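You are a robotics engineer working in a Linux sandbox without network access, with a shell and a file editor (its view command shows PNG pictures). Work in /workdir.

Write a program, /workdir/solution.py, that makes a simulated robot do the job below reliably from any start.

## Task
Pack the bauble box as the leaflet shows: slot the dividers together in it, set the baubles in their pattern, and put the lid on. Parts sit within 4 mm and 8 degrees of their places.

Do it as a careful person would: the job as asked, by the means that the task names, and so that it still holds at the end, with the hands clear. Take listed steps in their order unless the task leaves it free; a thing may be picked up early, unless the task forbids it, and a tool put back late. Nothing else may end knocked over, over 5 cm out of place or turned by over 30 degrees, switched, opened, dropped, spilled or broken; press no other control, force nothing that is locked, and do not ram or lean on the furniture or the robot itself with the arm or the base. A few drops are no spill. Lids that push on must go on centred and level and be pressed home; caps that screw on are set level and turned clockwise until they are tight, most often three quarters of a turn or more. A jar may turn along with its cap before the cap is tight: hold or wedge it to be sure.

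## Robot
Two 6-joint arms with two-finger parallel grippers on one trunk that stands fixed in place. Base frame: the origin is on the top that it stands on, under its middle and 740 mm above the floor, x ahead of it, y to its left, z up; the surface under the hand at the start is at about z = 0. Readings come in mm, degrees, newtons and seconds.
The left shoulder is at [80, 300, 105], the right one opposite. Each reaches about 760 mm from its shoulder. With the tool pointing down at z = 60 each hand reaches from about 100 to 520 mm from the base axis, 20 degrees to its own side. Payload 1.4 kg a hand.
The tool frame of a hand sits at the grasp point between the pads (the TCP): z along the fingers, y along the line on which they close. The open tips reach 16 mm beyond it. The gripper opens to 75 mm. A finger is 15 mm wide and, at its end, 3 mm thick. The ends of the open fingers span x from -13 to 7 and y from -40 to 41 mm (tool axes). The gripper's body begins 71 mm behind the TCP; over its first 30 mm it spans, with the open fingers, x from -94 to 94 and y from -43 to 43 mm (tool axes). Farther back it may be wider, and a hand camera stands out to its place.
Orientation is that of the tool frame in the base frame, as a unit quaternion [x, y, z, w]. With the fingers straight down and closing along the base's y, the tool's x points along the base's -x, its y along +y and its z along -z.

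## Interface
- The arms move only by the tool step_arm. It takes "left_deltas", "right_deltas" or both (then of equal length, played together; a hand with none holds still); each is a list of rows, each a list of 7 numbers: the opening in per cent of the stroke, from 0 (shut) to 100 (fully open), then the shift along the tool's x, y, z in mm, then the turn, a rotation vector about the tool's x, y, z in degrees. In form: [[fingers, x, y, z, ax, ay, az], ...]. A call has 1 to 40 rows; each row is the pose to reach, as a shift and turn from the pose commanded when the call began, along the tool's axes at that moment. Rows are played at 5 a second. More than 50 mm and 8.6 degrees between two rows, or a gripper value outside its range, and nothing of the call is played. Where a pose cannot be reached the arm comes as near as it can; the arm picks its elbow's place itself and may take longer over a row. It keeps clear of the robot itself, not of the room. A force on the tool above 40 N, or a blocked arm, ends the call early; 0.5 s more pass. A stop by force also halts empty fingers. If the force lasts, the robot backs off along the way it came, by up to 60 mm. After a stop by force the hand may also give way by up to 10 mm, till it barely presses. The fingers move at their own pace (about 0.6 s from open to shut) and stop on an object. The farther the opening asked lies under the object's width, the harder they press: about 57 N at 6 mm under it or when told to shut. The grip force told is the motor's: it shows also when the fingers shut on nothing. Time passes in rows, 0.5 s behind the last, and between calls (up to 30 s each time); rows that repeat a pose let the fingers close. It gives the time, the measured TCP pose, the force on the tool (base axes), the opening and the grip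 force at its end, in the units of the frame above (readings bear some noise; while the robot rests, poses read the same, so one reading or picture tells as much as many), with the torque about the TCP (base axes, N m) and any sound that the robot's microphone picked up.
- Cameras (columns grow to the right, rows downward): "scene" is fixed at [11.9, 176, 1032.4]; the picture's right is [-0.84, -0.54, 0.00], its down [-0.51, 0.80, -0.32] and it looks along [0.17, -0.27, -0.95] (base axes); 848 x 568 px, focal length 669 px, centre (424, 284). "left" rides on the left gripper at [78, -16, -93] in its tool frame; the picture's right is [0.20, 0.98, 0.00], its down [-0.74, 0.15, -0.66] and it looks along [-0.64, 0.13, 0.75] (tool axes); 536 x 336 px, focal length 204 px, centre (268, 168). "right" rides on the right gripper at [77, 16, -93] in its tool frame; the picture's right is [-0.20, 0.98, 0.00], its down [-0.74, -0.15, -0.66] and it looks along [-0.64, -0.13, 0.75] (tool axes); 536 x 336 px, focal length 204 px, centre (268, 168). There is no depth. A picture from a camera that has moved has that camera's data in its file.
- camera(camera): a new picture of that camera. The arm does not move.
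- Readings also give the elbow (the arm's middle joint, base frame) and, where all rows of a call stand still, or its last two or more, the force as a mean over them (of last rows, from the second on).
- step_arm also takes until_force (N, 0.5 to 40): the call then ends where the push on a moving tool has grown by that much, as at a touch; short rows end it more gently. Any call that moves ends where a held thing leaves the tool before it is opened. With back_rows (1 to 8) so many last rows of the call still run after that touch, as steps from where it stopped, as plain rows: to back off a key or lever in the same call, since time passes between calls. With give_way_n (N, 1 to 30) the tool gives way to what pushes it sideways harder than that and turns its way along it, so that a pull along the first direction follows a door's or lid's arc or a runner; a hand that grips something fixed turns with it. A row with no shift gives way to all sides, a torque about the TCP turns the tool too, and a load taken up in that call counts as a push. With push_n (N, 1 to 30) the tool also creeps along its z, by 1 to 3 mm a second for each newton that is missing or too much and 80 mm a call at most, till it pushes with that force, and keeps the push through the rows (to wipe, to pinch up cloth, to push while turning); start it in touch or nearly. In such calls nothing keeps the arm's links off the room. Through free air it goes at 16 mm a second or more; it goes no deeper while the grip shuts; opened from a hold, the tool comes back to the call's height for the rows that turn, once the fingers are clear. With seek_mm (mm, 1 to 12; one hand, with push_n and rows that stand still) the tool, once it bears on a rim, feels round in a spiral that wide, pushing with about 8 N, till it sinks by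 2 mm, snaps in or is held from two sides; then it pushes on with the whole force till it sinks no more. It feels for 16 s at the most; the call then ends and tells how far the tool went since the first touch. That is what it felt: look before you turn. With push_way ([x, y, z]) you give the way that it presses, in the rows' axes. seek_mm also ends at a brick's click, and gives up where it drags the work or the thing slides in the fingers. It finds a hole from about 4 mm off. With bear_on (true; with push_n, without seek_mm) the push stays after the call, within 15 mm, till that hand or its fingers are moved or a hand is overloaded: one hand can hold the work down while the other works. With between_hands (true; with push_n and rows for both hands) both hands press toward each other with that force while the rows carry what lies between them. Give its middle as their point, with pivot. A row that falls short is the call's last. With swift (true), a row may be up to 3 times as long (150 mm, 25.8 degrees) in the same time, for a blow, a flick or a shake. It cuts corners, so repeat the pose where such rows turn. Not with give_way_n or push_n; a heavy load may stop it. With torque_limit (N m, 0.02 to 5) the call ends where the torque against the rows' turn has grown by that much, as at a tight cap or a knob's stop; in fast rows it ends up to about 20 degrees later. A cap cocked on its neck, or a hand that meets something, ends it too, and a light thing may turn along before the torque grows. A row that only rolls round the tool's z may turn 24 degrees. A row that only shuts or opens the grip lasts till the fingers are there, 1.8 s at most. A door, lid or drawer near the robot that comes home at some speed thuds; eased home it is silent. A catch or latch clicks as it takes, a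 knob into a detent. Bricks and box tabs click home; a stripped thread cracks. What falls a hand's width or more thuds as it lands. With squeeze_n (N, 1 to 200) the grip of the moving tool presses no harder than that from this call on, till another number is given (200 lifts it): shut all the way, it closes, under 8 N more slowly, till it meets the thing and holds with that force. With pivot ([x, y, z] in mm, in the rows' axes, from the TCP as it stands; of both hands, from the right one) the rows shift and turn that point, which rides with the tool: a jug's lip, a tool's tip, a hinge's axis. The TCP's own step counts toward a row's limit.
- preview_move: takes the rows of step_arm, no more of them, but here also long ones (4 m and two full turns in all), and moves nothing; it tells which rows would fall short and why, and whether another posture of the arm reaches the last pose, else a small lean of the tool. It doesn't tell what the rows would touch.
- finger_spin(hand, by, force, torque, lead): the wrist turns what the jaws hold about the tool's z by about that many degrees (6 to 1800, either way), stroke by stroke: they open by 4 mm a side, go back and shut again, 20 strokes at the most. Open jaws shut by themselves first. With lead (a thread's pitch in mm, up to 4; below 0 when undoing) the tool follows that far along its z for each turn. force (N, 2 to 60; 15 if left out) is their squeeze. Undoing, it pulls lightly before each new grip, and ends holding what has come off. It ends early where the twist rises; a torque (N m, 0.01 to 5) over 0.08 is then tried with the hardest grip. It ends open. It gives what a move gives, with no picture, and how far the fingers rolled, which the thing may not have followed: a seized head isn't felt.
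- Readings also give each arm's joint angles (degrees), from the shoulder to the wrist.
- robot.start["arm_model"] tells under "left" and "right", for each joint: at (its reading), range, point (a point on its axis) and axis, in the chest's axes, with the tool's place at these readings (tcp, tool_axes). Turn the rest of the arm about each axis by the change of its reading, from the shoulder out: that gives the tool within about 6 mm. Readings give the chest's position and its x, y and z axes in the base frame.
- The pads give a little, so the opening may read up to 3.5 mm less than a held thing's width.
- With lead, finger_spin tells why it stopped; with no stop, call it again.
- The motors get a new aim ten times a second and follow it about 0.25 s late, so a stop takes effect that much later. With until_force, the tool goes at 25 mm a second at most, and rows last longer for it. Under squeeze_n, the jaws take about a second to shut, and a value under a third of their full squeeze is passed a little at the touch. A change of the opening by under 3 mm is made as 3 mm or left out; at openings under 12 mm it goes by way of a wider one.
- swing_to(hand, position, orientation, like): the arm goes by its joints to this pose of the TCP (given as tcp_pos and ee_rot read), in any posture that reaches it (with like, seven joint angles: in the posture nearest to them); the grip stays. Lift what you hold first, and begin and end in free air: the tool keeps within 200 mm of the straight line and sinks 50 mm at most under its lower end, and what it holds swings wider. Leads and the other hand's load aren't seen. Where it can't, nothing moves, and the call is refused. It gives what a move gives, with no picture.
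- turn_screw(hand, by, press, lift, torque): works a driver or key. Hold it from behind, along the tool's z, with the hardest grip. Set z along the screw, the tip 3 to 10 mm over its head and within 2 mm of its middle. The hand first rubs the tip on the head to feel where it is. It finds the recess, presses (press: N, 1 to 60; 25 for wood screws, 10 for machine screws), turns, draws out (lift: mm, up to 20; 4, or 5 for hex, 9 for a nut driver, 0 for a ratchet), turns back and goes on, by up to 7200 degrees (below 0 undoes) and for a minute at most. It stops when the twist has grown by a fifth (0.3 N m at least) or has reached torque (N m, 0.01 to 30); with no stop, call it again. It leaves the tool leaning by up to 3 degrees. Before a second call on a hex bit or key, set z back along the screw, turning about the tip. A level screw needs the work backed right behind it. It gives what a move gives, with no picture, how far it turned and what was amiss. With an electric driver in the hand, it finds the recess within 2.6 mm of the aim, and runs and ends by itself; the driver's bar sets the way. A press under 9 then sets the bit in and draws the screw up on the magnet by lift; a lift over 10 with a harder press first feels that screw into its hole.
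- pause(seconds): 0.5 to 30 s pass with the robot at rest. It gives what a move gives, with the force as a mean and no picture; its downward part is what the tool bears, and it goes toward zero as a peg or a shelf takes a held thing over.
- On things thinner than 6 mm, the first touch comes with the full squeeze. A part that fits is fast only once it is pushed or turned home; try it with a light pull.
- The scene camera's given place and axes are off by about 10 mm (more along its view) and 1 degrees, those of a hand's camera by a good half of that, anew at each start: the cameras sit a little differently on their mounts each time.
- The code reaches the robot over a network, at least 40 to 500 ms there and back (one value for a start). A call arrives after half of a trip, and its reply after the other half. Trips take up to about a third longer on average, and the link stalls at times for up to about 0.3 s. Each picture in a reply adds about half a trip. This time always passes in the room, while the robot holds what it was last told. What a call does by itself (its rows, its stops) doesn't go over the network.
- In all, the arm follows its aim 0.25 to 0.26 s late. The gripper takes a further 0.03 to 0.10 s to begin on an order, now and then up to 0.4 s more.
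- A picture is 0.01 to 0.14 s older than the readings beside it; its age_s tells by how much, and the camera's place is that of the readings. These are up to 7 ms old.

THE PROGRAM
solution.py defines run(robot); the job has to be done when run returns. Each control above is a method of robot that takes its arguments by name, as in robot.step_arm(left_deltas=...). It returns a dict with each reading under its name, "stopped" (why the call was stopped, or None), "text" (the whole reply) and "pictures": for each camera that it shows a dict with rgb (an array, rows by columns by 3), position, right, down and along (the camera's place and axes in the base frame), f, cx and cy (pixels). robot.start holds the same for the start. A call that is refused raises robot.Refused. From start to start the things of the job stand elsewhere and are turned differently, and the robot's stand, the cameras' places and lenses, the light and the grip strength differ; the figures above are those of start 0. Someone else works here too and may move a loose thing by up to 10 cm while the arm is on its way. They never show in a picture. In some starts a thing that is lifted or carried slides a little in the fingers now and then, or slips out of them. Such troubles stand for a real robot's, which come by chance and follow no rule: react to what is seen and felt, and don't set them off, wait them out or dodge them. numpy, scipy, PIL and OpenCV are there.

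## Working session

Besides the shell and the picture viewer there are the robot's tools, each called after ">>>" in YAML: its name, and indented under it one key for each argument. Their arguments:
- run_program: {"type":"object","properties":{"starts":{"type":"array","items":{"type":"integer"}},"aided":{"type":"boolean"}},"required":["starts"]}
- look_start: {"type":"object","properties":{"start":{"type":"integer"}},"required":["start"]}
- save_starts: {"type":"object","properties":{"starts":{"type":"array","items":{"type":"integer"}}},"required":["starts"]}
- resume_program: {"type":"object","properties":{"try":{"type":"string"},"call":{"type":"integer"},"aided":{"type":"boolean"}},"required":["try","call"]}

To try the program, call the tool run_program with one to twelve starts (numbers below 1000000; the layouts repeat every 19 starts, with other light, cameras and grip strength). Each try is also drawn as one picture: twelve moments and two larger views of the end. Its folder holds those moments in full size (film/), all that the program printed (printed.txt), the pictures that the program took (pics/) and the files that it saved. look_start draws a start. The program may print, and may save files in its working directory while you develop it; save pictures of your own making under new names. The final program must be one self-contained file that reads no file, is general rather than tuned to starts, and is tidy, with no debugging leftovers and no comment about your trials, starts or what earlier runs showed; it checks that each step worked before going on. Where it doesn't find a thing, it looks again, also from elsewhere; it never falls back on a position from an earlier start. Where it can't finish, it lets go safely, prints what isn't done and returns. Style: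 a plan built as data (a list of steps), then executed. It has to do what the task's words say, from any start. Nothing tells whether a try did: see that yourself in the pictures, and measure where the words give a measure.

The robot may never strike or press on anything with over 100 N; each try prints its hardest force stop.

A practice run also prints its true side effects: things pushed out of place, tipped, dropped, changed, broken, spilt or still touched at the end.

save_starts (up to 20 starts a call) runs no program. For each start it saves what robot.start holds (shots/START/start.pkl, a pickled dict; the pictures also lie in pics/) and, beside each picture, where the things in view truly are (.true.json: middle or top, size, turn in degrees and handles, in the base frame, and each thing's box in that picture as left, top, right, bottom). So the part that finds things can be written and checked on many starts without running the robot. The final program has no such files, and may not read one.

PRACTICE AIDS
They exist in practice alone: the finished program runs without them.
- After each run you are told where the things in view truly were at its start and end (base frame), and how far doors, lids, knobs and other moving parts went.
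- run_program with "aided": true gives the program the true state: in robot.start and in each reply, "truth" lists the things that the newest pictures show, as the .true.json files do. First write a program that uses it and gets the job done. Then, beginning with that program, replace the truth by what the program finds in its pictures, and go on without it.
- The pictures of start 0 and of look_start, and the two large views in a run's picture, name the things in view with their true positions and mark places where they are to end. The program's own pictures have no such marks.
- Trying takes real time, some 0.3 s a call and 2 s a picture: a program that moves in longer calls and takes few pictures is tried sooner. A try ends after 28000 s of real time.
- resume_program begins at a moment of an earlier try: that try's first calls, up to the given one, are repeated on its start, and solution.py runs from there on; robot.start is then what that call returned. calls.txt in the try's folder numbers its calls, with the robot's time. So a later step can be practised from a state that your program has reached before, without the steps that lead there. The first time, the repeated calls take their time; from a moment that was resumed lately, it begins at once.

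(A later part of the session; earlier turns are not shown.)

```bash
cd /workdir; cat src/job.py; sed -n 1,200p src/things.py
```

```text
# The plan, and working through it.


class Step:
    """One step of the leaflet: a part, and its place in the box's frame."""

    def __init__(self, kind, colour, where, x, y, z, yaw=0.0):
        self.kind, self.colour, self.place = kind, colour, flat_pose(x, y, z, yaw)
        self.name = f"{colour} {kind.NAME} {where}"


PLAN = [
    Step(Divider, "red", "in the first guides", 0, -LANE, BOX_FLOOR),
    Step(Divider, "red", "in the second guides", 0, LANE, BOX_FLOOR),
    Step(Divider, "green", "in the first notches", -LANE, 0, BOX_FLOOR, 90),
    Step(Divider, "green", "in the second notches", LANE, 0, BOX_FLOOR, 90),
    Step(Bauble, "silver", "in the middle", 0, 0, IN_BOX),
    Step(Bauble, "gold", "at the first side", CELLS, 0, IN_BOX),
    Step(Bauble, "gold", "at the second side", 0, CELLS, IN_BOX),
    Step(Bauble, "gold", "at the third side", -CELLS, 0, IN_BOX),
    Step(Bauble, "gold", "at the fourth side", 0, -CELLS, IN_BOX),
    Step(Bauble, "red", "in the first corner", CELLS, CELLS, IN_BOX),
    Step(Bauble, "red", "in the second corner", -CELLS, CELLS, IN_BOX),
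    Step(Bauble, "red", "in the third corner", -CELLS, -CELLS, IN_BOX),
    Step(Bauble, "red", "in the fourth corner", CELLS, -CELLS, IN_BOX),
    Step(Lid, "pink", "on the box", 0, 0, LID_SEAT),
]
TRIES = 8


def choose(world, step):
    """A loose part for a step, freshly looked at."""
    for _ in range(6):
        if not world.search(lambda: world.known(step.kind, step.colour)):
            break
        known, goal = world.known(step.kind, step.colour), apply(world.box, step.place[:3, 3])
        strays = [thing for thing in known if thing in world.strays()]
        thing = min(strays or known, key=lambda thing: 1000 * thing.failures + np.linalg.norm(thing.place - goal))
        if world.inspect(thing):
            return thing
    raise Failure(f"no {step.colour} {step.kind.NAME} is to be found")


def awkward(world, bauble, grasp):
    """Whether a bauble had better be moved into a dimple before it is taken by its cap."""
    strained = grasp is None or (grasp.cost > 15.0 and world.rest_height(bauble.place) != IN_DIMPLE)
    return not world.in_box(bauble.place) and (strained or bauble.tilt > 20.0)


def relay(world, bauble, goal):
    """Moves a bauble into an empty dimple, turning its cap up on the way; false if there is no such move."""
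    others = [thing.place for thing in world.loose if thing is not bauble]
    dimples = [dimple for dimple in world.dimples if all(np.linalg.norm(dimple - place) > 30 for place in others)]
    for grasp, dimple in plan_relay(world, bauble, goal, dimples)[:4]:
        own = np.linalg.norm(dimple - bauble.place) < 10.0
        if own or (dimple := empty_dimple(world.look_at(dimple, (170, 200, 240)), dimple)) is not None:
            pick(world, grasp)
            dimple = np.r_[grasp.origin[:2, 3], IN_DIMPLE] if own else dimple
            pose, _ = righting(world, grasp.arm, bauble, grasp.in_hand[:3, 2], dimple + 0.5 * UP)
            put_down(world, grasp, moved(pose, dimple + 0.5 * UP - apply(pose, grasp.in_hand[:3, 3])))
            return True
    return False


def fetch(world, step):
    """Gets a step's part into a hand that can also set it in its place."""
    thing = choose(world, step)
    for _ in range(4):
        goal = world.box @ step.place
        grasp = plan_grasp(world, thing, goal)
        if step.kind is Bauble and awkward(world, thing, grasp) and relay(world, thing, goal):
            if not world.inspect(thing):
                break
        elif grasp is not None:
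            pick(world, grasp)
            return grasp
        else:
            break
    thing.failures += 1
    raise Failure(f"no hand can take the {step.colour} {step.kind.NAME} to its place")


def deliver(world, step, grasp):
    """Sets a held part in its place, or back where it came from if that can't be done."""
    unconfirmed = None
    for _ in range(4):
        put = bring_over(world, grasp, step.place)
        if put is None:
            break
        aimed = world.box[:3, 3]
        if grasp.thing.set_in(grasp.arm, put):
            still = unconfirmed is not None and np.linalg.norm(aimed - unconfirmed) < 6.0
            if still or step.kind is not Divider or world.box_stays(grasp.look()):
                world.packed[step] = grasp.thing
                put = moved(put, (grasp.arm.pose - put)[:3, 3] * [1, 1, 0])
                let_go(grasp)
                return step.kind.make_fast(grasp.arm, put)
            unconfirmed = aimed
        rise(grasp.arm)
    put_back(world, grasp)
    raise Failure("it doesn't go in")


def check(world, step):
    """Looks whether a part sits in its place; if it doesn't, it counts as loose again, unless it is past helping."""
    world.done.discard(step)
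    thing = world.packed[step]
    thing.askew = not thing.sits(world, step.place)
    if thing.askew and not thing.past_helping():
        world.loose.append(world.packed.pop(step))
        thing.failures += 1
        raise Failure(f"the {step.name} doesn't sit right")
    world.done.add(step)


def right_baubles(world):
    """Rolls the baubles that lean in the box back up."""
    for bauble in [thing for thing in world.loose if isinstance(thing, Bauble) and world.in_box(thing.place)]:
        for _ in range(4):
            if bauble.past_helping() or not (world.inspect(bauble) and bauble.tilt > 10.0 and roll_back(world, bauble)):
                break


def do(world, step):
    """Gets a step's part into its place and checks it. Before the box is shut, all baubles are checked again."""
    if not world.held():
        right_baubles(world)
    lodgers = [thing for thing in world.known(step.kind, step.colour)
               if world.lies_at(thing, step) and (thing.past_helping() or not thing.askew)]
    if world.held():
        deliver(world, step, world.held())
    elif lodgers and step not in world.packed:
        world.loose.remove(lodgers[0])
        world.packed[step] = lodgers[0]
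    elif step not in world.packed:
        if step.kind is Lid and not world.ready_to_shut:
            for earlier in PLAN:
                if earlier.kind is Bauble:
                    check(world, earlier)
            world.ready_to_shut = True
        deliver(world, step, fetch(world, step))
    check(world, step)


def next_step(world):
    """The first step that isn't done; but a part in the hand, or one that has fallen into the box, comes first."""
    steps = [step for step in PLAN if step not in world.done]
    for thing in [world.held().thing] if world.held() else world.strays():
        own = [step for step in steps if isinstance(thing, step.kind) and step.colour == thing.colour]
        if own and steps[0].kind is own[0].kind and steps[0] not in world.packed:
            return min(own, key=lambda step: not world.lies_at(thing, step))
    return steps[0]


def note_slip(world, grasp):
    """A part that has slipped out over its place is checked like one that was set in; any other has to be found."""
    step, thing = next_step(world), grasp.thing
    thing.lay(grasp.arm.pose @ grasp.in_hand)
    grasp.arm.held = None
    if np.linalg.norm((thing.place - apply(world.box, step.place[:3, 3]))[:2]) < 12.0:
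        world.packed[step] = thing
    else:
        world.lose(thing)
        world.disturbed = True


def clear_hands(world, keep_hold=False):
    """Gets the hands up and away, and sets down what they hold unless it is to be kept."""
    for arm in world.arms.values():
        if arm.held:
            arm.set_grip(0.0)
        if arm.held and not arm.held.holding():
            note_slip(world, arm.held)
        if not arm.held and arm.grip == 0.0:
            arm.set_grip(max(arm.opening + 6.0, 18.0))
        rise(arm)
    if world.held() and not keep_hold:
        put_back(world, world.held())
    for arm in world.arms.values():
        if not arm.held:
            world.park(arm)


def recover(world, keep_hold):
    """Goes to a safe posture, and looks for what has slipped out of the hands."""
    clear_hands(world, keep_hold)
    if world.disturbed:
        world.disturbed = False
        world.search(world.all_known)


def work(world):
    """Works through the plan; a step that fails is tried again, from a safe posture."""
    failures, in_a_row = collections.Counter(), 0
    while len(world.boards) == 2 and len(world.done) < len(PLAN) and max(failures.values(), default=0) < TRIES:
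        step = next_step(world)
        try:
            if in_a_row:
                recover(world, keep_hold=in_a_row % 3 > 0)
                step = next_step(world)
            do(world, step)
            in_a_row = 0
        except (Failure, world.robot.Refused) as trouble:
            print(f"{step.name}: {trouble}")
            failures[step], in_a_row = failures[step] + 1, in_a_row + 1


def run(robot):
    world = World(robot, PLAN)
    for stage in (World.survey, work, clear_hands):
        for _ in range(3):
            try:
                stage(world)
                break
            except (Failure, robot.Refused) as trouble:
                print(trouble)
    undone = [step.name for step in PLAN if step not in world.done or world.packed[step].askew]
    print("Not done: " + "; ".join(undone) if undone else "The box is packed.")


# The parts: how each kind is seen, held, set in and checked.

Jaws = collections.namedtuple("Jaws", "open release squeeze least most")


class Thing:
    """A part of the job at the pose where it was last seen. A hold is a tool pose in the part's own frame."""

    HEADROOM = 4.0

    def __init__(self, colour, pose, doubt=0.0):
        self.colour, self.pose, self.doubt, self.failures, self.tried = colour, pose, doubt, 0, []
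        self.name, self.askew = f"the {colour} {self.NAME}", False

    @property
    def place(self):
        return self.pose[:3, 3]

    def same_as(self, other):
        """Whether another sighting of such a part must be of this one."""
        return np.linalg.norm(other.place - self.place) < 30.0

    def merge(self, other):
        """Takes in another sighting of the same part; true if it has moved."""
        shifted = np.linalg.norm(other.place - self.place) > 3.0 + 2.0 * (self.doubt + other.doubt)
        if shifted or other.doubt < 1.3 * self.doubt:
            self.pose, self.doubt = other.pose, other.doubt
        return shifted

    def lay(self, pose):
        self.pose, self.doubt = pose, 3.0

    def lift(self, pose):
        """How far the part has to rise from a pose to pass over everything."""
        lowest = (apply(pose, self.COVER[:, :3])[..., 2] - self.COVER[:, 3]).min(axis=-1)
        return np.maximum(ALL_BELOW + self.HEADROOM - lowest, 36.0)

    def shunned(self, poses):
        """A cost for tool poses that are turned much like those with which it couldn't be taken."""
        likeness = (np.sum(poses[..., :3, :3] * old[:3, :3], axis=(-1, -2)) for old in self.tried)
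        return sum(40.0 * ramp(value, 2.85, 3.0) for value in likeness)

    def hemmed_in(self, world):
        """Whether the fingers should open no wider than they must to take it."""
        return world.in_box(self.place)

    def past_helping(self):
        return self.failures + len(self.tried) >= 5

    def missing(self, view, solids):
        """Whether the picture shows its place without it."""
        spots, eye = apply(self.pose, self.SPOTS), view.pose[:3, 3]
        pixels = view.project(spots)
        sight = view.clear(pixels) & (solids.gaps(np.linspace(spots, eye, 60)[1:]) > 0).all(axis=0)
        if np.linalg.norm(self.place - eye) > 400 or sight.mean() < 0.6:
            return False
        return sample(cv2.dilate(view.shade(self.colour), np.ones((5, 5), np.uint8)), pixels)[sight].mean() < 0.15

    def sights(self):
        return -UP[None]

    def sure(self):
        return True

    def clamped(self, in_hand):
        return in_hand

    def in_hand(self, view, guess):
        return guess

    @staticmethod
    def set_down(arm, pose):
        return come_down(arm, pose, 14.0)

    @staticmethod
    def make_fast(arm, put):
        """What is left to do for a part in its place, once it is let go."""


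class Divider(Thing):
    NAME, JAWS, DISTANCES = "divider", Jaws(30.0, 14.0, 200, 0.6, 6.0), (190, 230, 280)
    SAME = frame(rz([0.0, 180.0]))
    COVER = np.array([[x, 0, z, 6] for x in np.linspace(-63, 63, 7) for z in (6, 34)], float)
    CORNERS = grid((-DIVIDER_HALF, DIVIDER_HALF), (-DIVIDER_THICK, DIVIDER_THICK), (0, DIVIDER_HEIGHT)).T
    SPOTS = grid((-55, -40, -8, 8, 40, 55), (0,), (24, 34)).T

    @classmethod
    def find(cls, world, view, colour):
        return [cls.seen_in(fit, colour) for fit in find_dividers(view, colour, world.open_ground(view, cls))]

    @classmethod
    def seen_in(cls, fit, colour):
        """Where only one end shows, that may as well be a notch, and its place is in doubt."""
        doubt = np.linalg.norm(fit.pose[:3, 3]) / 200 + (LANE if fit.hits[:2].min() < 2 else 0.0)
        return cls(colour, levelled(fit.place, GROOVE_FLOOR), doubt)

    def same_as(self, other):
        return (np.abs(apply(inverse(self.pose), other.place)[:2]) < [110.0, 22.0]).all()

    def sure(self):
        return self.doubt < LANE

    def hemmed_in(self, world):
        """Every other try allows for something that has been shifted close beside it."""
        return world.in_box(self.place) or (self.failures + len(self.tried)) % 2 == 1

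    @staticmethod
    def solids(pose):
        return [block(pose, (DIVIDER_HALF, DIVIDER_THICK), DIVIDER_HEIGHT)]

    def sights(self):
        return np.array([unit(side * 0.75 * self.pose[:3, 1] - UP) for side in (-1, 1)])

    def edge_on(self, view):
        return abs(unit(apply(inverse(self.pose), view.pose[:3, 3]))[1]) < 0.3

    def missing(self, view, solids):
        return not self.edge_on(view) and super().missing(view, solids)

    def refit(self, world, view):
        """Measures the part anew in a close picture; false if that fails."""
        if self.edge_on(view):
            return False
        if world.in_box(self.place):
            return self.fit_top(view)
        fit = fit_standing_divider(view, self.pose, self.colour, (5, 3, 2), 5.0)
        if fit is not None:
            seen = self.seen_in(fit, self.colour)
            self.pose, self.doubt = seen.pose, min(self.doubt, seen.doubt)
        return fit is not None

    def fit_top(self, view):
        """Measures it by its top edge alone, as in the box, where it is free only in height."""
        guess = inverse(view.pose) @ self.pose
        top = [edge for edge in divider_edges(self.colour, 0.0)(guess) if edge.out[2] > 0]
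        fit = Fit(view, guess, top, [0.1, 4.0, 0.1, 0.1, 0.1, 8.0], (9, 4, 2), view.covered())
        if fit.support > 0.5:
            self.pose = fit.place
        return fit.support > 0.5

    @staticmethod
    def holds():
        """Holds by the top edge, and their costs: the camera should have the near end in sight."""
        pitch, along = grid(range(-25, 51, 5), range(-12, 13, 4))
        turn = hand_turn(0 * pitch, pitch)
        holds = frame(turn, np.c_[along, 0 * along, 23 + 0 * along] - turn @ [1.0, 0.0, 16.0])
        near_end = apply(inverse(holds), [-DIVIDER_HALF, 0, 25])[:, 0]
        return holds, np.abs(pitch - 8) / 8 + 5 * ramp(near_end, 58, 72)

    def clamped(self, in_hand):
        """The pads lay a flat part into their own plane."""
        normal = in_hand[:3, 1]
        onto = np.array([0.0, np.sign(normal[1]), 0.0])
        return frame(rot(unit(np.cross(normal, onto)) * angle_between(normal, onto)) @ in_hand[:3, :3],
                     in_hand[:3, 3] * [1, 0, 1])

    @staticmethod
    def set_down(arm, pose):
        """Feels for the groove, which is hardly wider than the divider."""
        return any(slide_home(arm, moved(pose, shift * pose[:3, 1]), 16.0, 3.0, 4.0, 6.0)
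                   for shift in (0.0, -1.2, 1.2, 0.0, -2.4, 2.4))

    def set_in(self, arm, put):
        """Brings it in behind the rim, and lowers it till its slot holds it."""
        for play in (2.0, 4.5):
            shift = play * unit(np.cross(put[:3, 1], UP))
            if hook_in(arm, moved(put, shift), moved(put, -shift)):
                return self.slide_down(arm, moved(put, -shift))
        return False

    def slide_down(self, arm, put):
        """False if it bears on something beside its slot, as a green one does that stands fast half way down.

        One that has turned in the fingers wedges in its slot, and rights itself once it is let go.
        """
        line_up(arm, arm.above(put, 43.0))
        _, last = work_down(arm, arm.above(put, 29.0))
        if last > CAUGHT:
            return last < 9.5
        first, last = work_down(arm, arm.above(put, 10.0))
        if last > CAUGHT:
            return self.colour == "red" or last < 6.0 or last < first - 1.3
        arm.line(put, pace=4, free=False)
        arm.press(7.0)
        return True

    @staticmethod
    def make_fast(arm, put):
        """Presses it home by its top edge, with the shut fingertips."""
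        arm.line(arm.above(put, 55.0))
        arm.set_grip(0.0)
        come_down(arm, arm.above(put, 17.0), 26.0)
        arm.press(12.0)
        rise(arm)

    def sits(self, world, place):
        """Whether its top edge runs where it should."""
        ends, earlier = np.outer([-1, 1], [60.0 if self.colour == "red" else LANE, 0, 0]), []
```

```bash
cd /workdir; cat src/kin.py | sed -n 1,220p; ls runs | tail -20; ls runs/060*; grep -rl "meet the robot" runs | head -40
```

```text
"""Packs the bauble box: four dividers, nine baubles and the lid, as the steps in PLAN list them.

The arms first calibrate themselves on the box and find the parts with their hand cameras. For each step a hand
looks at a part, takes it, looks at the box from above it, sets it in and looks whether it sits right.
"""
import collections
import itertools

import cv2
import numpy as np
from scipy.ndimage import median_filter, uniform_filter1d
from scipy.spatial.transform import Rotation


# Geometry. Lengths are in mm and angles in degrees; poses are 4 x 4 matrices, or stacks of them.

UP = np.array([0.0, 0.0, 1.0])
DOWN = np.diag([-1.0, 1.0, -1.0])


def rot(vec):
    return cv2.Rodrigues(np.radians(np.asarray(vec, float)))[0]


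def rotvec(matrix):
    sine = np.array([matrix[2, 1] - matrix[1, 2], matrix[0, 2] - matrix[2, 0], matrix[1, 0] - matrix[0, 1]]) / 2
    size, cosine = np.linalg.norm(sine), (np.trace(matrix) - 1) / 2
    if cosine < -0.9:
        return np.degrees(Rotation.from_matrix(matrix).as_rotvec())
    return sine * np.degrees(np.arctan2(size, cosine)) / max(size, 1e-12)


def about(axis, angle):
    angle = np.radians(angle)
    a, b = (axis + 1) % 3, (axis + 2) % 3
    out = np.zeros(np.shape(angle) + (3, 3))
    out[..., axis, axis] = 1.0
    out[..., a, a] = out[..., b, b] = np.cos(angle)
    out[..., b, a] = np.sin(angle)
    out[..., a, b] = -out[..., b, a]
    return out


def rx(angle):
    return about(0, angle)


def ry(angle):
    return about(1, angle)


def rz(angle):
    return about(2, angle)


def frame(turn=None, place=(0, 0, 0)):
    turn = np.eye(3) if turn is None else turn
    out = np.zeros(np.broadcast_shapes(np.shape(turn)[:-2], np.shape(place)[:-1]) + (4, 4))
    out[..., :3, :3], out[..., :3, 3], out[..., 3, 3] = turn, place, 1.0
    return out


def inverse(pose):
    turn = np.swapaxes(pose[..., :3, :3], -1, -2)
    return frame(turn, -(turn @ pose[..., :3, 3:])[..., 0])


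def apply(pose, points):
    points = np.asarray(points, float)
    shift = pose[..., :3, 3] if points.ndim == 1 else pose[..., None, :3, 3]
    return points @ np.swapaxes(pose[..., :3, :3], -1, -2) + shift


def moved(pose, shift):
    return frame(pose[..., :3, :3], pose[..., :3, 3] + shift)


def twist(step):
    return frame(rot(step[:3]), step[3:])


def offset_from(prior, pose):
    change = inverse(prior) @ pose
    return np.r_[rotvec(change[:3, :3]), change[:3, 3]]


def unit(vec):
    return np.asarray(vec, float) / np.maximum(np.linalg.norm(vec, axis=-1, keepdims=True), 1e-12)


def wrap(angle, period=360.0):
    return (angle + period / 2) % period - period / 2


def bearing_of(vec):
    return np.degrees(np.arctan2(vec[1], vec[0]))


def yaw_of(pose):
    return bearing_of(pose[:3, 0])


def angle_between(a, b):
    return np.degrees(np.arccos(np.clip(np.sum(unit(a) * unit(b), axis=-1), -1.0, 1.0)))


def turn_onto(way):
    """The least turn that takes the z axis onto a direction."""
    return rot(unit(np.cross(UP, way)) * angle_between(UP, way))


def flat_pose(x, y, z, yaw):
    return frame(rz(yaw), [x, y, z])


def grid(*choices):
    """Every combination of the choices, as one array for each."""
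    return np.array(list(itertools.product(*choices)), float).T


def hand_turn(heading, pitch=0.0, lean=0.0):
    """Tool axes: the camera looks along the heading; pitch swings the fingertips that way."""
    return rz(heading) @ rx(lean) @ ry(-pitch) @ DOWN


class Chain:
    """Closed-form kinematics of one arm."""

    UPPER, FORE, WRIST = 264.0, np.array([245.0, 0.0, 60.0]), 74.0
    WRIST_IN_TOOL = np.array([-44.0, 0.0, -166.3])
    LOW = np.array([-148.0, -88.0, 28.0, -88.0, 2.0, -118.0])
    HIGH = np.array([173.0, 118.0, 175.0, 88.0, 178.0, 118.0])

    def __init__(self, side, stand=np.eye(4)):
        self.sign, self.stand = -1.0 if side == "left" else 1.0, stand
        self.base = np.array([60.0, -300.0 * self.sign, 105.0])

    def solve(self, pose):
        """Joint angles for a tool pose; beyond reach the elbow comes out of its range."""
        pose = inverse(self.stand) @ pose
        x, y, z = np.moveaxis(apply(pose, self.WRIST_IN_TOOL) - self.base, -1, 0)
        bearing = np.degrees(np.arctan2(y, x))
        m = rz(-bearing) @ pose[..., :3, :3] @ DOWN
        pitch = np.arctan2(m[..., 0, 2], m[..., 2, 2])
        lean = -np.degrees(np.arcsin(np.clip(m[..., 1, 2], -1, 1)))
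        roll = np.degrees(np.arctan2(m[..., 1, 0], m[..., 1, 1]))
        out, up = np.hypot(x, y) - 20.0 + self.WRIST * np.sin(pitch), z + self.WRIST * np.cos(pitch)
        span, fore = np.maximum(np.hypot(out, up), 1.0), np.linalg.norm(self.FORE)
        at_shoulder = np.arccos(np.clip((self.UPPER ** 2 + span ** 2 - fore ** 2) / (2 * self.UPPER * span), -1, 1))
        at_elbow = np.arccos(np.clip((self.UPPER ** 2 + fore ** 2 - span ** 2) / (2 * self.UPPER * fore), -1, 1))
        q2 = np.degrees(np.arctan2(out, up) - at_shoulder)
        q3 = 180.0 - np.degrees(at_elbow - np.arctan2(self.FORE[2], self.FORE[0]))
        return np.stack([self.sign * bearing, q2, q3, np.degrees(pitch) + 180.0 - q2 - q3,
                         90.0 - self.sign * lean, -self.sign * roll], axis=-1)

    def links(self, q):
        """Places of shoulder, elbow and wrist hinge, and the tool pose."""
        q1, q2, q3, q4, q5, q6 = np.moveaxis(np.asarray(q, float), -1, 0)
        turn = rz(self.sign * q1)
        shoulder = self.base + 20.0 * turn[..., 0]
        elbow = shoulder + self.UPPER * (turn @ ry(q2))[..., 2]
        hinge = elbow + turn @ ry(q2 + q3 - 90) @ self.FORE
        turn = turn @ ry(q2 + q3 + q4 - 180)
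        axes = turn @ rx(-self.sign * (q5 - 90)) @ rz(-self.sign * q6) @ DOWN
        tool = frame(axes, hinge - self.WRIST * turn[..., 2] - axes @ self.WRIST_IN_TOOL)
        turn, shift = self.stand[:3, :3].T, self.stand[:3, 3]
        return shoulder @ turn + shift, elbow @ turn + shift, hinge @ turn + shift, self.stand @ tool

    def tool(self, q):
        return self.links(q)[3]

    def from_upper_arm(self, q, balls, ahead):
        """Least gap of balls (x, y, z, radius) in the tool frame to a line so far ahead of the upper arm's axis."""
        shoulder, _, _, tool = self.links(q)
        upper = frame(self.stand[:3, :3] @ rz(self.sign * q[..., 0]) @ ry(q[..., 1]), shoulder)
        x, y, z = np.moveaxis(apply(inverse(upper) @ tool, balls[:, :3]), -1, 0)
        return (np.sqrt((x - ahead) ** 2 + y ** 2 + (z - np.clip(z, 10.0, self.UPPER)) ** 2) - balls[:, 3]).min(axis=-1)
4616_l
4617_l
4646_l
4653_l
4720_l
4721_l
4722_l
4723_l
4724_l
4725_l
5010_l
720_start3
820_start2
909_start5
910_start13
911_start0
912_start0
913_start5
916_start5
920_start11
runs/060_start318:
calls.txt
film
film.png
pics
printed.txt
solution.py

runs/060_start319:
calls.txt
film
film.png
pics
printed.txt
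solution.py

runs/060_start320:
calls.txt
film
film.png
pics
printed.txt
solution.py

runs/060_start321:
calls.txt
film
film.png
pics
printed.txt
solution.py

runs/060_start322:
calls.txt
film
film.png
pics
printed.txt
solution.py

runs/060_start323:
calls.txt
film
film.png
pics
printed.txt
solution.py

runs/060_start324:
calls.txt
film
film.png
pics
printed.txt
solution.py

runs/060_start325:
calls.txt
film
film.png
pics
printed.txt
solution.py

runs/060_start326:
calls.txt
film
film.png
pics
printed.txt
solution.py

runs/060_start327:
calls.txt
film
film.png
pics
printed.txt
solution.py

runs/060_start328:
calls.txt
film
film.png
pics
printed.txt
solution.py

runs/060_start329:
calls.txt
film
film.png
pics
printed.txt
solution.py
runs/048_start125/dev.txt
runs/048_start125/moves.pkl
runs/047_start125/dev.txt
runs/047_start125/moves.pkl
runs/014_start5/prev.pkl
runs/014_start5/printed.txt
runs/047_start124/dev.txt
runs/047_start124/moves.pkl
runs/054_start125/dev.txt
runs/054_start125/moves.pkl
runs/043_start106/dev.txt
runs/043_start106/moves.pkl
runs/015_start5/prev.pkl
runs/035_start68/dev.txt
runs/035_start68/moves.pkl
runs/043_start104/dev.txt
runs/043_start104/moves.pkl
runs/035_start1018/dev.txt
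runs/035_start1018/moves.pkl
runs/916_start5/dev.txt
runs/916_start5/moves.pkl
runs/061_start328/printed.txt
runs/920_start11/dev.txt
runs/920_start11/moves.pkl
runs/035_start1037/dev.txt
runs/035_start1037/moves.pkl
```

```bash
cd /workdir; cat runs/060_start328/printed.txt; sed -n 170,235p runs/060_start328/calls.txt | cut -c1-200; cat runs/061_start328/printed.txt; grep -h "meet the robot" runs/*/dev.txt | cut -c1-330 | head -40; cat src/dev.py; cat tmp/t44.py
```

```text
silver bauble in the middle: the silver bauble doesn't lie as it did
silver bauble in the middle: the right arm stopped: out of reach
silver bauble in the middle: the right arm stopped: out of reach
silver bauble in the middle: the right arm stopped: out of reach
silver bauble in the middle: the right arm stopped: out of reach
silver bauble in the middle: the right arm stopped: out of reach
silver bauble in the middle: the right arm stopped: out of reach
silver bauble in the middle: the right arm stopped: out of reach
Not done: silver bauble in the middle; gold bauble at the first side; gold bauble at the second side; gold bauble at the third side; gold bauble at the fourth side; red bauble in the first corner; red bauble in the second corner; red bauble in the third corner; red bauble in the fourth corner; pink lid on the box
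170 309.7 s step_arm
171 310.5 s step_arm
172 311.7 s step_arm
173 313.7 s step_arm
174 314.5 s step_arm
175 315.3 s step_arm
176 316.9 s step_arm
177 317.9 s step_arm
178 319.3 s step_arm
179 323.5 s step_arm
180 323.6 s camera
181 328.0 s step_arm
182 328.1 s camera
183 334.6 s step_arm
184 334.7 s camera
185 341.0 s step_arm
186 341.1 s camera
187 349.4 s step_arm
188 349.5 s camera
189 352.1 s step_arm
190 352.2 s camera
191 353.9 s step_arm
192 356.8 s step_arm
193 359.3 s step_arm
194 361.8 s step_arm
195 362.6 s swing_to
196 365.2 s step_arm
197 367.9 s step_arm
198 368.7 s swing_to
199 371.2 s step_arm
200 373.6 s step_arm
201 374.4 s swing_to
202 377.1 s step_arm
203 379.5 s step_arm
204 380.3 s swing_to
205 382.8 s step_arm
206 385.2 s step_arm
207 386.0 s swing_to
208 388.7 s step_arm
209 391.1 s step_arm
210 391.9 s swing_to
211 394.5 s step_arm
212 396.9 s step_arm
213 397.7 s swing_to
t: 359.3
left_tcp_pos: [251.2, 460.0, 206.8]
left_ee_rot: [-0.34, 0.913, 0.072, 0.215]
left_force: [-0.1, 0.7, 0.0]
left_torque: [0.05, 0.02, 0.02]
left_opening: 17.9
left_grasp_force: 0.1
left_joint angles: [-40.5, -16.6, 0.0, 101.0, 69.4, 89.2, 0.5]
left_elbow: [18.0, 263.9, 358.1]
right_tcp_pos: [135.0, -363.8, 112.3]
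right_ee_rot: [0.229, 0.941, 0.145, 0.203]
right_force: [2.1, 0.2, 2.0]
right_torque: [0.02, -0.02, -0.05]
right_opening: 49.8
right_grasp_force: 0.1
right_joint angles: [-72.5, -33.9, 0.0, 132.7, 83.6, 61.2, -45.8]
right_elbow: [22.0, -179.1, 324.0]
right hand out of reach, approached as far as the arm can: row 9 (row 9: the arm would meet the robot's body; short by 8.0 mm and 2.0 degrees)
right joints allow a turn about the tool's z of: [0.0, -40.0]
chest position: [-0.2, -0.2, 105.2]
chest axes: [[1.0, 0.0, 0.0], [0.0, 1.0, 0.0], [0.0, 0.0, 1.0]]
t: 360.4
left_tcp_pos: [251.2, 460.0, 206.9]
left_ee_rot: [-0.34, 0.913, 0.072, 0.215]
left_force: [0.2, 0.2, -0.4]
left_mean force: [0.24, -0.4, -0.4]
left_torque: [0.02, 0.04, -0.01]
left_opening: 17.9
left_grasp_force: 0.1
left_joint angles: [-40.5, -16.6, 0.0, 100.9, 69.4, 89.2, 0.5]
left_elbow: [18.0, 263.9, 358.1]
right_tcp_pos: [135.0, -363.7, 112.3]
right_ee_rot: [0.229, 0.941, 0.145, 0.202]
right_force: [2.2, -1.6, 1.3]
right_mean force: [1.52, -1.08, 1.6]
right_torque: [0.02, 0.01, -0.03]
right_opening: 49.8
right_grasp_force: 0.0
right_joint angles: [-72.5, -33.9, 0.0, 132.8, 83.6, 61.2, -45.8]
right_elbow: [22.0, -179.1, 324.0]
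chest position: [-0.2, -0.2, 105.2]
chest axes: [[1.0, 0.0, 0.0], [0.0, 1.0, 0.0], [0.0, 0.0, 1.0]]
 303.8 #139 p37    ! None right hand out of reach, approached as far as the arm can: row 1 (row 1: the arm would meet the robot's body; short by 3.0 mm and 1.0 degrees)
 265.7 #149 p37    ! None right hand out of reach, approached as far as the arm can: row 3 (row 3: the arm would meet the robot's body; short by 4.0 mm and 0.0 degrees)
 266.6 #150 p37    ! None right hand out of reach, approached as far as the arm can: row 1 (row 1: the arm would meet the robot's body; short by 8.0 mm and 1.0 degrees)
 267.4 #151 p37    ! None right hand out of reach, approached as far as the arm can: row 1 (row 1: the arm would meet the robot's body; short by 7.0 mm and 1.0 degrees)
 255.5 #138 p37    ! None right hand out of reach, approached as far as the arm can: row 1 (row 1: the arm would meet the robot's body; short by 5.0 mm and 1.0 degrees)
 264.1 #149 p35    ! None right hand out of reach, approached as far as the arm can: row 3 (row 3: the arm would meet the robot's body; short by 5.0 mm and 0.0 degrees)
 265.0 #150 p35    ! None right hand out of reach, approached as far as the arm can: row 1 (row 1: the arm would meet the robot's body; short by 8.0 mm and 1.0 degrees)
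 265.9 #151 p35    ! None right hand out of reach, approached as far as the arm can: row 1 (row 1: the arm would meet the robot's body; short by 10.0 mm and 1.0 degrees)
 269.2 #157 p39    ! None right hand out of reach, approached as far as the arm can: row 1 (row 1: the arm would meet the robot's body; short by 3.0 mm and 1.0 degrees)
 892.7 #480 p107    ! None right hand out of reach, approached as far as the arm can: row 5 (row 5: the arm would meet the robot's body; short by 8.0 mm and 0.0 degrees)
 314.4 #179 p41    ! None right hand out of reach, approached as far as the arm can: row 2 (row 2: the arm would meet the robot's body; short by 6.0 mm and 1.0 degrees)
 312.4 #179 p41    ! None right hand out of reach, approached as far as the arm can: row 3 (row 3: the arm would meet the robot's body; short by 4.0 mm and 0.0 degrees)
 313.2 #180 p41    ! None right hand out of reach, approached as far as the arm can: row 1 (row 1: the arm would meet the robot's body; short by 7.0 mm and 1.0 degrees)
 314.0 #181 p41    ! None right hand out of reach, approached as far as the arm can: row 1 (row 1: the arm would meet the robot's body; short by 8.0 mm and 1.0 degrees)
 348.1 #205 p42    ! None right hand out of reach, approached as far as the arm can: row 3 (row 3: the arm would meet the robot's body; short by 6.0 mm and 1.0 degrees)
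 348.9 #206 p42    ! None right hand out of reach, approached as far as the arm can: row 1 (row 1: the arm would meet the robot's body; short by 10.0 mm and 1.0 degrees)
 349.7 #207 p42    ! None right hand out of reach, approached as far as the arm can: row 1 (row 1: the arm would meet the robot's body; short by 9.0 mm and 1.0 degrees)
 314.7 #167 p36    ! None right hand out of reach, approached as far as the arm can: row 5 (row 5: the arm would meet the robot's body; short by 4.0 mm and 0.0 degrees)
 303.8 #139 p37    ! None right hand out of reach, approached as far as the arm can: row 1 (row 1: the arm would meet the robot's body; short by 3.0 mm and 1.0 degrees)
 265.7 #149 p37    ! None right hand out of reach, approached as far as the arm can: row 3 (row 3: the arm would meet the robot's body; short by 4.0 mm and 0.0 degrees)
 266.6 #150 p37    ! None right hand out of reach, approached as far as the arm can: row 1 (row 1: the arm would meet the robot's body; short by 8.0 mm and 1.0 degrees)
 267.4 #151 p37    ! None right hand out of reach, approached as far as the arm can: row 1 (row 1: the arm would meet the robot's body; short by 7.0 mm and 1.0 degrees)
 255.5 #138 p37    ! None right hand out of reach, approached as far as the arm can: row 1 (row 1: the arm would meet the robot's body; short by 5.0 mm and 1.0 degrees)
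 264.1 #149 p35    ! None right hand out of reach, approached as far as the arm can: row 3 (row 3: the arm would meet the robot's body; short by 5.0 mm and 0.0 degrees)
 265.0 #150 p35    ! None right hand out of reach, approached as far as the arm can: row 1 (row 1: the arm would meet the robot's body; short by 8.0 mm and 1.0 degrees)
 265.9 #151 p35    ! None right hand out of reach, approached as far as the arm can: row 1 (row 1: the arm would meet the robot's body; short by 10.0 mm and 1.0 degrees)
 269.2 #157 p39    ! None right hand out of reach, approached as far as the arm can: row 1 (row 1: the arm would meet the robot's body; short by 3.0 mm and 1.0 degrees)
 892.7 #480 p107    ! None right hand out of reach, approached as far as the arm can: row 5 (row 5: the arm would meet the robot's body; short by 8.0 mm and 0.0 degrees)
 314.4 #179 p41    ! None right hand out of reach, approached as far as the arm can: row 2 (row 2: the arm would meet the robot's body; short by 6.0 mm and 1.0 degrees)
 259.2 #140 p34    ! None right hand out of reach, approached as far as the arm can: row 12 (row 12: the arm would meet the robot's body; short by 6.0 mm and 1.0 degrees)
 263.6 #142 p34    ! None right hand out of reach, approached as far as the arm can: row 6 (row 6: the arm would meet the robot's body; short by 4.0 mm and 1.0 degrees)
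 265.8 #143 p34    ! None right hand out of reach, approached as far as the arm can: row 6 (row 6: the arm would meet the robot's body; short by 5.0 mm and 1.0 degrees)
 268.5 #144 p34    ! None right hand out of reach, approached as far as the arm can: row 7 (row 7: the arm would meet the robot's body; short by 4.0 mm and 1.0 degrees)
 270.9 #145 p34    ! None right hand out of reach, approached as far as the arm can: row 7 (row 7: the arm would meet the robot's body; short by 6.0 mm and 1.0 degrees)
 273.3 #146 p34    ! None right hand out of reach, approached as far as the arm can: row 7 (row 7: the arm would meet the robot's body; short by 4.0 mm and 1.0 degrees)
 275.8 #147 p34    ! None right hand out of reach, approached as far as the arm can: row 7 (row 7: the arm would meet the robot's body; short by 7.0 mm and 1.0 degrees)
 314.7 #167 p36    ! None right hand out of reach, approached as far as the arm can: row 5 (row 5: the arm would meet the robot's body; short by 4.0 mm and 0.0 degrees)


import pickle, time, builtins, traceback
np.set_printoptions(precision=1, suppress=True, linewidth=200)
_log = None; LAST = {}
def log(*a):
    builtins.print(f'{SPY.t:6.1f} #{SPY.n} p{SPY.pics}', *a, file=_log); _log.flush()
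class Keeper(pickle.Pickler):
    def persistent_id(s, o):
        if o is SPY or o is SPY._r: return 'robot'
        if isinstance(o, type) and globals().get(o.__name__) is o: return 'G:' + o.__name__
        if isinstance(o, Step): return f'S:{PLAN.index(o)}'
        if callable(o) and not isinstance(o, type) and getattr(o, '__name__', '') == 'misses_of': return 'none'
def print(*a):
    builtins.print(*a); log('PRINT', *a)
    try: Keeper(open(f'state{SPY.n}.pkl', 'wb')).dump(SPY.W)
    except Exception as e: log('nodump', repr(e))
class Spy:
    """development only: logs every call"""
    def __init__(s, robot):
        s._r, s.start, s.Refused = robot, robot.start, robot.Refused
        s.truth, s.t, s.last = robot.start.get('truth'), robot.start['t'], robot.start
        s.f = open('log.pkl', 'wb'); s.calls = open('moves.pkl', 'wb'); s.n = 0; s.tags = []; s.W = None; s.pics = 0
    def __getattr__(s, name):
        def call(**kw):
            r = getattr(s._r, name)(**kw); s.n += 1; tag = '/'.join(s.tags[-2:])
            s.t = r.get('t', s.t)
            if name == 'camera':
                s.truth = r.get('truth'); c = kw['camera']; a = s.W.arms.get(c)
                pickle.dump(dict(tag=tag, cam=c, call=s.n, pic=r['pictures'][c], truth=s.truth, read=a and a.read, slack=a and a.slack, tool=a and a.pose,
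                    camera=a and a.pose @ a.mount, given=a and a.given_mount, opening=a and a.opening, box=s.W.box,
                    held=a and a.held and (a.held.thing.name, a.held.in_hand)), s.f); s.f.flush(); s.pics += 1
            elif name != 'preview_move':
                s.last = r
                pickle.dump((s.n, name, tag, kw, {k: v for k, v in r.items() if k not in ('pictures', 'truth')}), s.calls); s.calls.flush()
                extra = [l for l in r['text'].split('\n') if l and not l.startswith(('left_', 'right_', 'chest', 't:', 'stops so far', 'head pan')) and 'joints allow' not in l]
                if extra or r.get('stopped'): log('   !', r.get('stopped'), *extra)
            return r
        return call
def true_of(thing, pose):
    T = [t for t in SPY.truth or [] if thing.NAME in t['name'] and 'box' not in t['name'] and (thing.NAME == 'lid' or thing.colour in t['name'])]
    if not T: return ''
    c = apply(pose, [0, 0, {'divider': 20, 'bauble': 3, 'lid': 21}[thing.NAME]])
    t = min(T, key=lambda t: np.linalg.norm(t['centre'] - c))
    yaw = '' if thing.NAME == 'bauble' else f" dyaw {wrap(yaw_of(pose) - t['yaw'], 90):.1f}"
    return f"| est-true {c - t['centre']} tilt {angle_between(pose[:3, 2], UP):.0f}/{t['tilt']}{yaw}"
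def in_box(thing, place):
    B = [t for t in SPY.truth or [] if t['name'] == 'bauble box']
    if not B: return ''
    yaw = yaw_of(SPY.W.box); box = flat_pose(*B[0]['centre'][:2], 0, yaw + wrap(B[0]['yaw'] - yaw, 90))
    return 'SLOT' + true_of(thing, box @ place)
def spy_on(owner, name, after=None, tag=True):
    f = owner[name] if isinstance(owner, dict) else getattr(owner, name)
    def g(*a, **k):
        if tag: SPY.tags.append(name)
        r = 'EXC'
        try:
            r = f(*a, **k); return r
        finally:
            if tag: SPY.tags.pop()
            if after:
                try: after(r, *a, **k)
                except Exception as e: log('devlog', name, repr(e))
    if isinstance(owner, dict): owner[name] = g
    else: setattr(owner, name, g)
def _box(r, W, view, **k):
    B = [t for t in SPY.truth or [] if t['name'] == 'bauble box']
    if r is None: log('    box not seen')
    elif not B or np.linalg.norm(r[:2, 3] - B[0]['centre'][:2]) > 2 or abs(r[2, 3]) > 1.5: log('    box', r[:3, 3], f'yaw {yaw_of(r):.1f} tilt {angle_between(r[:3, 2], UP):.1f} lanes {W.lanes:.1f}', *[(t['centre'], t['yaw']) for t in B])
def _held(r, g):
    p = g.arm.pose @ g.in_hand; t = g.thing; x = ''
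    log('    held', f'open {g.arm.opening}', g.in_hand[:3, 3], true_of(t, p), x)
def _line(r, arm, *poses, **k):
    if SPY.tags[-1:] and SPY.tags[-1] in ('slide_home', 'wiggle', 'come_down', 'work_down', 'hook_in') and np.abs(arm.pose[:3, 3] - poses[-1][:3, 3]).max() > 3.5: log('      line', SPY.tags[-1], f'z {poses[-1][2, 3]:.0f} miss', arm.pose[:3, 3] - poses[-1][:3, 3], offset_from(poses[-1], arm.pose)[:3], 'F', SPY.last[arm.side + '_force'])
_run = run
def run(robot):
    global SPY, _log
    _log = open('dev.txt', 'w'); SPY = Spy(robot); G = globals()
    init = World.__init__
    def init2(W, *a): SPY.W = W; init(W, *a)
    World.__init__ = init2
    spy_on(Sphere, '__init__', lambda r, s, *a, **k: LAST.update(sphere=s), False)
    spy_on(G, 'best_axis', lambda r, e: LAST.update(axis=f'{angle_between(r, UP):.0f} ev {e.max():.1f}'), False)
    spy_on(World, 'calibrate'); spy_on(World, 'search')
    spy_on(World, 'survey', lambda r, W: [log('known', t.name, t.place, true_of(t, t.pose)) for t in W.loose] + [log('leaflet', W.leaflet_foot, 'left edge', W.left_edge)])
    spy_on(World, 'see_box', _box, False)
    spy_on(World, 'inspect', lambda r, W, t: log('  inspect', t.name, r, t.place, true_of(t, t.pose)))
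    spy_on(G, 'pick', lambda r, W, g: log('  pick', r, g.arm.side, g.thing.name, f'cost {g.cost:.0f} rel {angle_between(g.in_hand[:3, 2], -UP):.0f} open {g.arm.opening}', g.arm.joints))
    spy_on(Grasp, 'look', _held, False)
    spy_on(G, 'bring_over', lambda r, W, g, p: log('  over', r is not None, g.arm.joints)); spy_on(G, 'put_down', lambda r, *a: log('  put_down', r))
    spy_on(G, 'roll_back', lambda r, *a: log('  roll_back', r)); spy_on(G, 'relay', lambda r, *a: log('  relay', r)); spy_on(G, 'come_down', lambda r, arm, pose, *a: log('     down', arm.pose[:3, 3] - pose[:3, 3]))
    spy_on(G, 'empty_dimple', lambda r, v, d: log('    dimple', d, r))
    spy_on(G, 'slide_home', lambda r, *a: log('  slide_home', r)); spy_on(G, 'wiggle'); spy_on(G, 'work_down'); spy_on(G, 'hook_in', lambda r, *a: log('  hook', r)); spy_on(Divider, 'slide_down', lambda r, *a: log('  slide_down', r)); spy_on(Arm, 'line', _line, False)
    spy_on(Arm, 'press', lambda r, arm, *a: log('      press', r[:3, 3], 'after', arm.pose[:3, 3]))
    for K in (Divider, Bauble, Lid):
        spy_on(K, 'refit', lambda r, t, W, v: log('    refit', r, t.place, true_of(t, t.pose), f'raw {angle_between(best_axis(t.evidence), UP):.0f} ev {t.evidence.max():.2f} ' + ' '.join(f'{getattr(LAST["sphere"], k):.2f}' for k in ('sight', 'support', 'filled')) if t.NAME == 'bauble' else ''), False)
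        spy_on(K, 'sits', lambda r, t, W, p: log('  sits', r, LAST.get('axis') if t.NAME == 'bauble' else t.place, in_box(t, p)))
    def stop(r, W, s):
        if SPY.pics > 300: raise SystemError('too long')
    _note = World.note
    def note(W, v): stop(0, 0, 0); _note(W, v)
    World.note = note
    spy_on(G, 'do', lambda r, W, s: log('STEP', s.name, r)); spy_on(World, 'box_stays', lambda r, W, v: log('    stays', r)); spy_on(G, 'recover', lambda r, *a, **k: log('  recover', r))
    if robot.start['t'] > 50:
        def resumed(W):
            W.calibrate(); T = {}
            for arm in W.arms.values():
                W.go(arm, np.array([10.0, 0, 95, 70, 90, 0])); arm.look(); T.update({(t['name'], tuple(t['centre'])): t for t in SPY.truth})
            SPY.camera(camera='scene'); T.update({(t['name'], tuple(t['centre'])): t for t in SPY.truth})
            B = [t for t in T.values() if t['name'] == 'bauble box'][0]; W.box = flat_pose(*B['centre'][:2], 0, B['yaw']); W.lanes = 1.0
            for step in PLAN:
                c = apply(W.box @ step.place, [0, 0, {'divider': 20, 'bauble': 3, 'lid': 21}[step.kind.NAME]])
                if any(step.kind.NAME in t['name'] and 'box' not in t['name'] and np.linalg.norm(c - t['centre']) < 6 for t in T.values()):
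                    W.packed[step] = step.kind(step.colour, W.box @ step.place, 1.0); W.done.add(step)
            for t in json.load(open(f"/workdir/shots/{int(os.getcwd().split('start')[-1].split('_')[0]) % 19}/pics/000_scene.true.json"))['things']:
                if 'divider' in t['name']: W.loose.append(Divider(t['name'].split()[0], flat_pose(*t['centre'][:2], 6, t['yaw'])))
            W.place_board('red'); W.place_board('green'); W.loose = []
            log('resumed with', len(W.packed), W.boards.keys()); W.search(W.all_known, 8)
        import json, os
        World.survey = resumed
    if robot.start['t'] > 50:
        SPY.start = dict(robot.start); SPY.start['pictures'] = {}
        for c in ('left', 'right'):
            r = robot.camera(camera=c); SPY.start['pictures'][c] = r['pictures'][c]
            for k, v in r.items():
                if k != 'pictures': SPY.start.setdefault(k, v)
        log('start keys', list(SPY.start))
    try: _run(SPY)
    except Exception: print(traceback.format_exc())
    builtins.print('end t', SPY.t, 'pics', SPY.pics)
"""whole job on the kinematic mock, perception replaced by truth"""
from mock import *
import time, builtins
import lib
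G=lib.__dict__
Mock.pause=lambda s,seconds:None
class DV:
    def hide(s,p): pass
def look(arm):
    v=DV(); v.pose,v.tool,v.arm=arm.pose@arm.mount,arm.pose,arm; arm.robot.t+=.3; arm.robot.pics+=1; return v
Arm.look=look; World.note=lambda W,v:None; World.see_box=lambda W,v,**k:W.box; World.see_cells=lambda *a:None; World.see_table=lambda *a:None
Grasp.holding=lambda g:True; World.box_stays=lambda *a:True
for K in (Divider,Bauble,Lid):
    K.in_hand=lambda t,v,g:g; K.refit=lambda *a:True
def bref(t,W,v):
    tl=t.tilt; tl=min((0,29,61,90,119),key=lambda x:abs(x-tl)) if tl>7 else 0
    t.pose=frame(turn_onto(rz(bearing_of(t.axis))@ry(tl)@UP),t.place); t.n=getattr(t,'n',0)+1; return True
Bauble.refit=bref; Bauble.sure=lambda t:t.tilt<1 or t.n%2==0
def sits(t,W,p): W.look_at_box(p[:3,3],t.DISTANCES); return True
for K in (Divider,Bauble,Lid): K.sits=sits
G['empty_dimple']=lambda v,d:d
OUT=[]
_pick=G['pick']
def pk(W,g):
    OUT.append(f"{'~' if g.jaws is ROUND_THE_BALL else ''}{g.thing.colour[0]}{g.arm.side[0].upper()}{g.cost:.0f}"); _pick(W,g)
G['pick']=pk; G['print']=lambda *a:OUT.append('\n     <'+' '.join(map(str,a))+'>')
def setup(i,rng,shake=0):
    r=Mock(i); r.pics=0; W=World(r,PLAN); seen={}
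    J=float(os.environ.get('J4',0))
    if J:
        for a in W.arms.values():
            v=np.zeros(19); v[3]=J; v[14]=4.3*J; v[4]=rng.normal()*2.5; v[5]=rng.normal()*2.5; v[15]=rng.normal()*5; a.correct(v)
    for t in truth(i)+truth(i,'left')+truth(i,'right'): seen[(t['name'],tuple(t['centre']))]=t
    for (n,c),t in seen.items():
        c=np.array(c,float)
        if n=='bauble box': W.box=flat_pose(c[0],c[1],0,t['yaw'])
        if 'divider' in n: W.loose.append(Divider(n.split()[0],flat_pose(c[0],c[1],6,t['yaw'])))
        if n=='window lid': W.loose.append(Lid('pink',flat_pose(c[0],c[1],16,t['yaw'])))
        if n.endswith('bauble'):
            ax=rz(rng.random()*360)@ry(t['tilt'])@UP
            W.loose.append(Bauble(n.split()[0],frame(turn_onto(ax),c-3*ax),1))
    W.place_board('red'); W.place_board('green'); W.left_edge=max(580,W.boards['red'][1,3]+200 if 'red' in W.boards else 0)
    if shake:
        for _ in range(50):
            b=moved(W.box,rz(rng.random()*360)@[rng.uniform(60,100),0,0]); old=W.box; W.box=frame(None,[3000,0,0])
            pts=apply(b,grid(*[np.linspace(-72,72,9)]*2,(10,)).T); ok=W.around().gaps(pts).min()>3; W.box=b if ok else old
            if ok: break
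    return W
if __name__=='__main__':
  rng=np.random.default_rng(int(sys.argv[2]) if len(sys.argv)>2 else 0)
  for i in eval(sys.argv[1]):
    W=setup(i,rng,len(sys.argv)>3); OUT.clear(); t0=time.time()
    for step in PLAN:
        if W.wanted(step.kind,step.colour)>len(W.known(step.kind,step.colour)): OUT.append('?'); W.packed[step]=step.kind(step.colour,W.box@step.place,1.); W.done.add(step)
    work(W); clear_hands(W)
    if len(W.done)<len(PLAN): OUT.append('FAILED')
    builtins.print(i,W.box[:2,3].round(),' '.join(OUT[:40]),f't {W.robot.t:.0f} pics {W.robot.pics} cpu {time.time()-t0:.0f}',flush=True)
```

```bash
cd /workdir; cat src/solids.py; cat tmp/mock.py | head -60; grep -l "prev.pkl" tmp/*.py
```

```text
# Shapes to keep clear of.


class Solids:
    """Blocks with rounded edges, each a pose, half sizes and a radius, to keep clear of."""

    def __init__(self, items):
        poses, halves, radii = zip(*items)
        self.back, self.halves, self.radii = inverse(np.array(poses)), np.array(halves, float), np.array(radii, float)

    def gaps(self, points):
        """Distance from each point to the nearest solid."""
        flat = np.reshape(points, (-1, 3)).astype(np.float32)
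        least = np.full(len(flat), np.inf, np.float32)
        low, high = flat.min(axis=0), flat.max(axis=0)
        for back, half, radius in zip(self.back, self.halves, self.radii):
            middle = np.maximum(np.abs(apply(back, (low + high) / 2)) - half, 0.0)
            if np.linalg.norm(middle) - radius > np.linalg.norm(high - low) / 2 + 110.0:
                continue
            x, y, z = np.abs(np.float32(back[:3, :3]) @ flat.T + np.float32(back[:3, 3:])) - np.float32(half)[:, None]
            outside = np.sqrt(np.maximum(x, 0) ** 2 + np.maximum(y, 0) ** 2 + np.maximum(z, 0) ** 2)
            least = np.minimum(least, outside + np.minimum(np.maximum(np.maximum(x, y), z), 0) - np.float32(radius))
        return least.reshape(np.shape(points)[:-1])


def ball(centre, radius):
    return frame(None, centre), (0, 0, 0), radius


def rod(a, b, radius):
    a, b = np.asarray(a, float), np.asarray(b, float)
    return frame(turn_onto(b - a), (a + b) / 2), (0, 0, np.linalg.norm(b - a) / 2), radius


def block(pose, half, height):
    """A block that stands on the origin of its pose."""
    return pose @ frame(None, [0, 0, height / 2]), (half[0], half[1], height / 2), 0.0


def hand_balls(opening, sign):
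    """Balls (x, y, z, radius) in the tool frame that cover the hand: its body, then its fingers."""
    body = [[x, y, -80, 16] for x in (-80, -42, -5) for y in (-50, -17, 17, 50)]
    body += [[-44, 0, -118, 36], [-44, 0, -166, 44], [82, 18 * sign, -119, 28], [42, 8 * sign, -125, 18]]
    plate = [[4, 14, 2], [-2.5, 14, 2], [5, 7, 2], [-7.5, 7, 2], [5, -1, 2.5], [-13, -1, 2.5],
             [4, -10, 4], [-19, -10, 4], [4, -20, 5], [-27, -19, 5], [0, -32, 8], [-37, -28, 8],
             [-2, -52, 12], [-35, -50, 12], [-66, -50, 12]]
    fingers = [[x, side * (opening / 2 + radius - 0.5), z, radius] for x, z, radius in plate for side in (-1, 1)]
    return np.array(body + fingers, float)
"""kinematic stand-in: no pictures, exact joints"""
from lib import *
class Mock:
    class Refused(Exception): pass
    def __init__(s,i):
        s.start=start(i); s.start['truth']=truth(i); s.t=0; s.ch={k:Chain(k) for k in('left','right')}
        s.T={k:s.ch[k].tool(np.delete(s.start[k+'_joint angles'],2)) for k in s.ch}; s.o={k:75. for k in s.ch}; s.q={k:s.ch[k].solve(s.T[k]) for k in s.ch}; s.F=np.array([0.25, 0.65, 0.6, 0.3, 0.4, 0.3])
    def reply(s):
        r=dict(t=s.t,stopped=None,text='')
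        for k in s.ch: r.update({k+'_joint angles':np.insert(s.q[k],2,0),k+'_tcp_pos':s.ch[k].tool(s.q[k])[:3,3],k+'_opening':s.o[k],k+'_force':[0,0,0]})
        return r
    def swing_to(s,hand,position,orientation,like):
        s.T[hand]=frame(Rotation.from_quat(orientation).as_matrix(),position); s.q[hand]=s.ch[hand].solve(s.T[hand]); s.t+=1.5; return s.reply()
    def step_arm(s,**kw):
        for k in s.ch:
            rows=kw.get(k+'_deltas')
            if rows:
                assert len(rows)<=40
                P=[s.T[k]]+[s.T[k]@twist(np.r_[r[4:],r[1:4]]) for r in rows]
                for a,b in zip(P,P[1:]):
                    o=offset_from(a,b); assert np.linalg.norm(o[:3])<8.6 and np.linalg.norm(o[3:])<50,o
                for p in P[1:]:
                    a=s.ch[k].solve(p); s.q[k]=np.clip(s.q[k],a-s.F,a+s.F)
                s.T[k]=P[-1]; s.o[k]=rows[-1][0]*.75; s.t+=.2*len(rows)+.7
        return s.reply()
    def camera(s,camera): s.t+=.3; return dict(pictures=s.start['pictures'],truth=s.start['truth'],text='')
def loadstate(run,n):
    import lib
    class U(pickle.Unpickler):
        def persistent_load(s,p):
            if p=='robot': return Mock(0)
            if p=='none': return None
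            return lib.__dict__[p[2:]] if p[0]=='G' else PLAN[int(p[2:])]
    return U(open(glob.glob(f'/workdir/runs/{run:03d}_*/state{n}.pkl')[0],'rb')).load()
tmp/t47.py
tmp/t48.py
```

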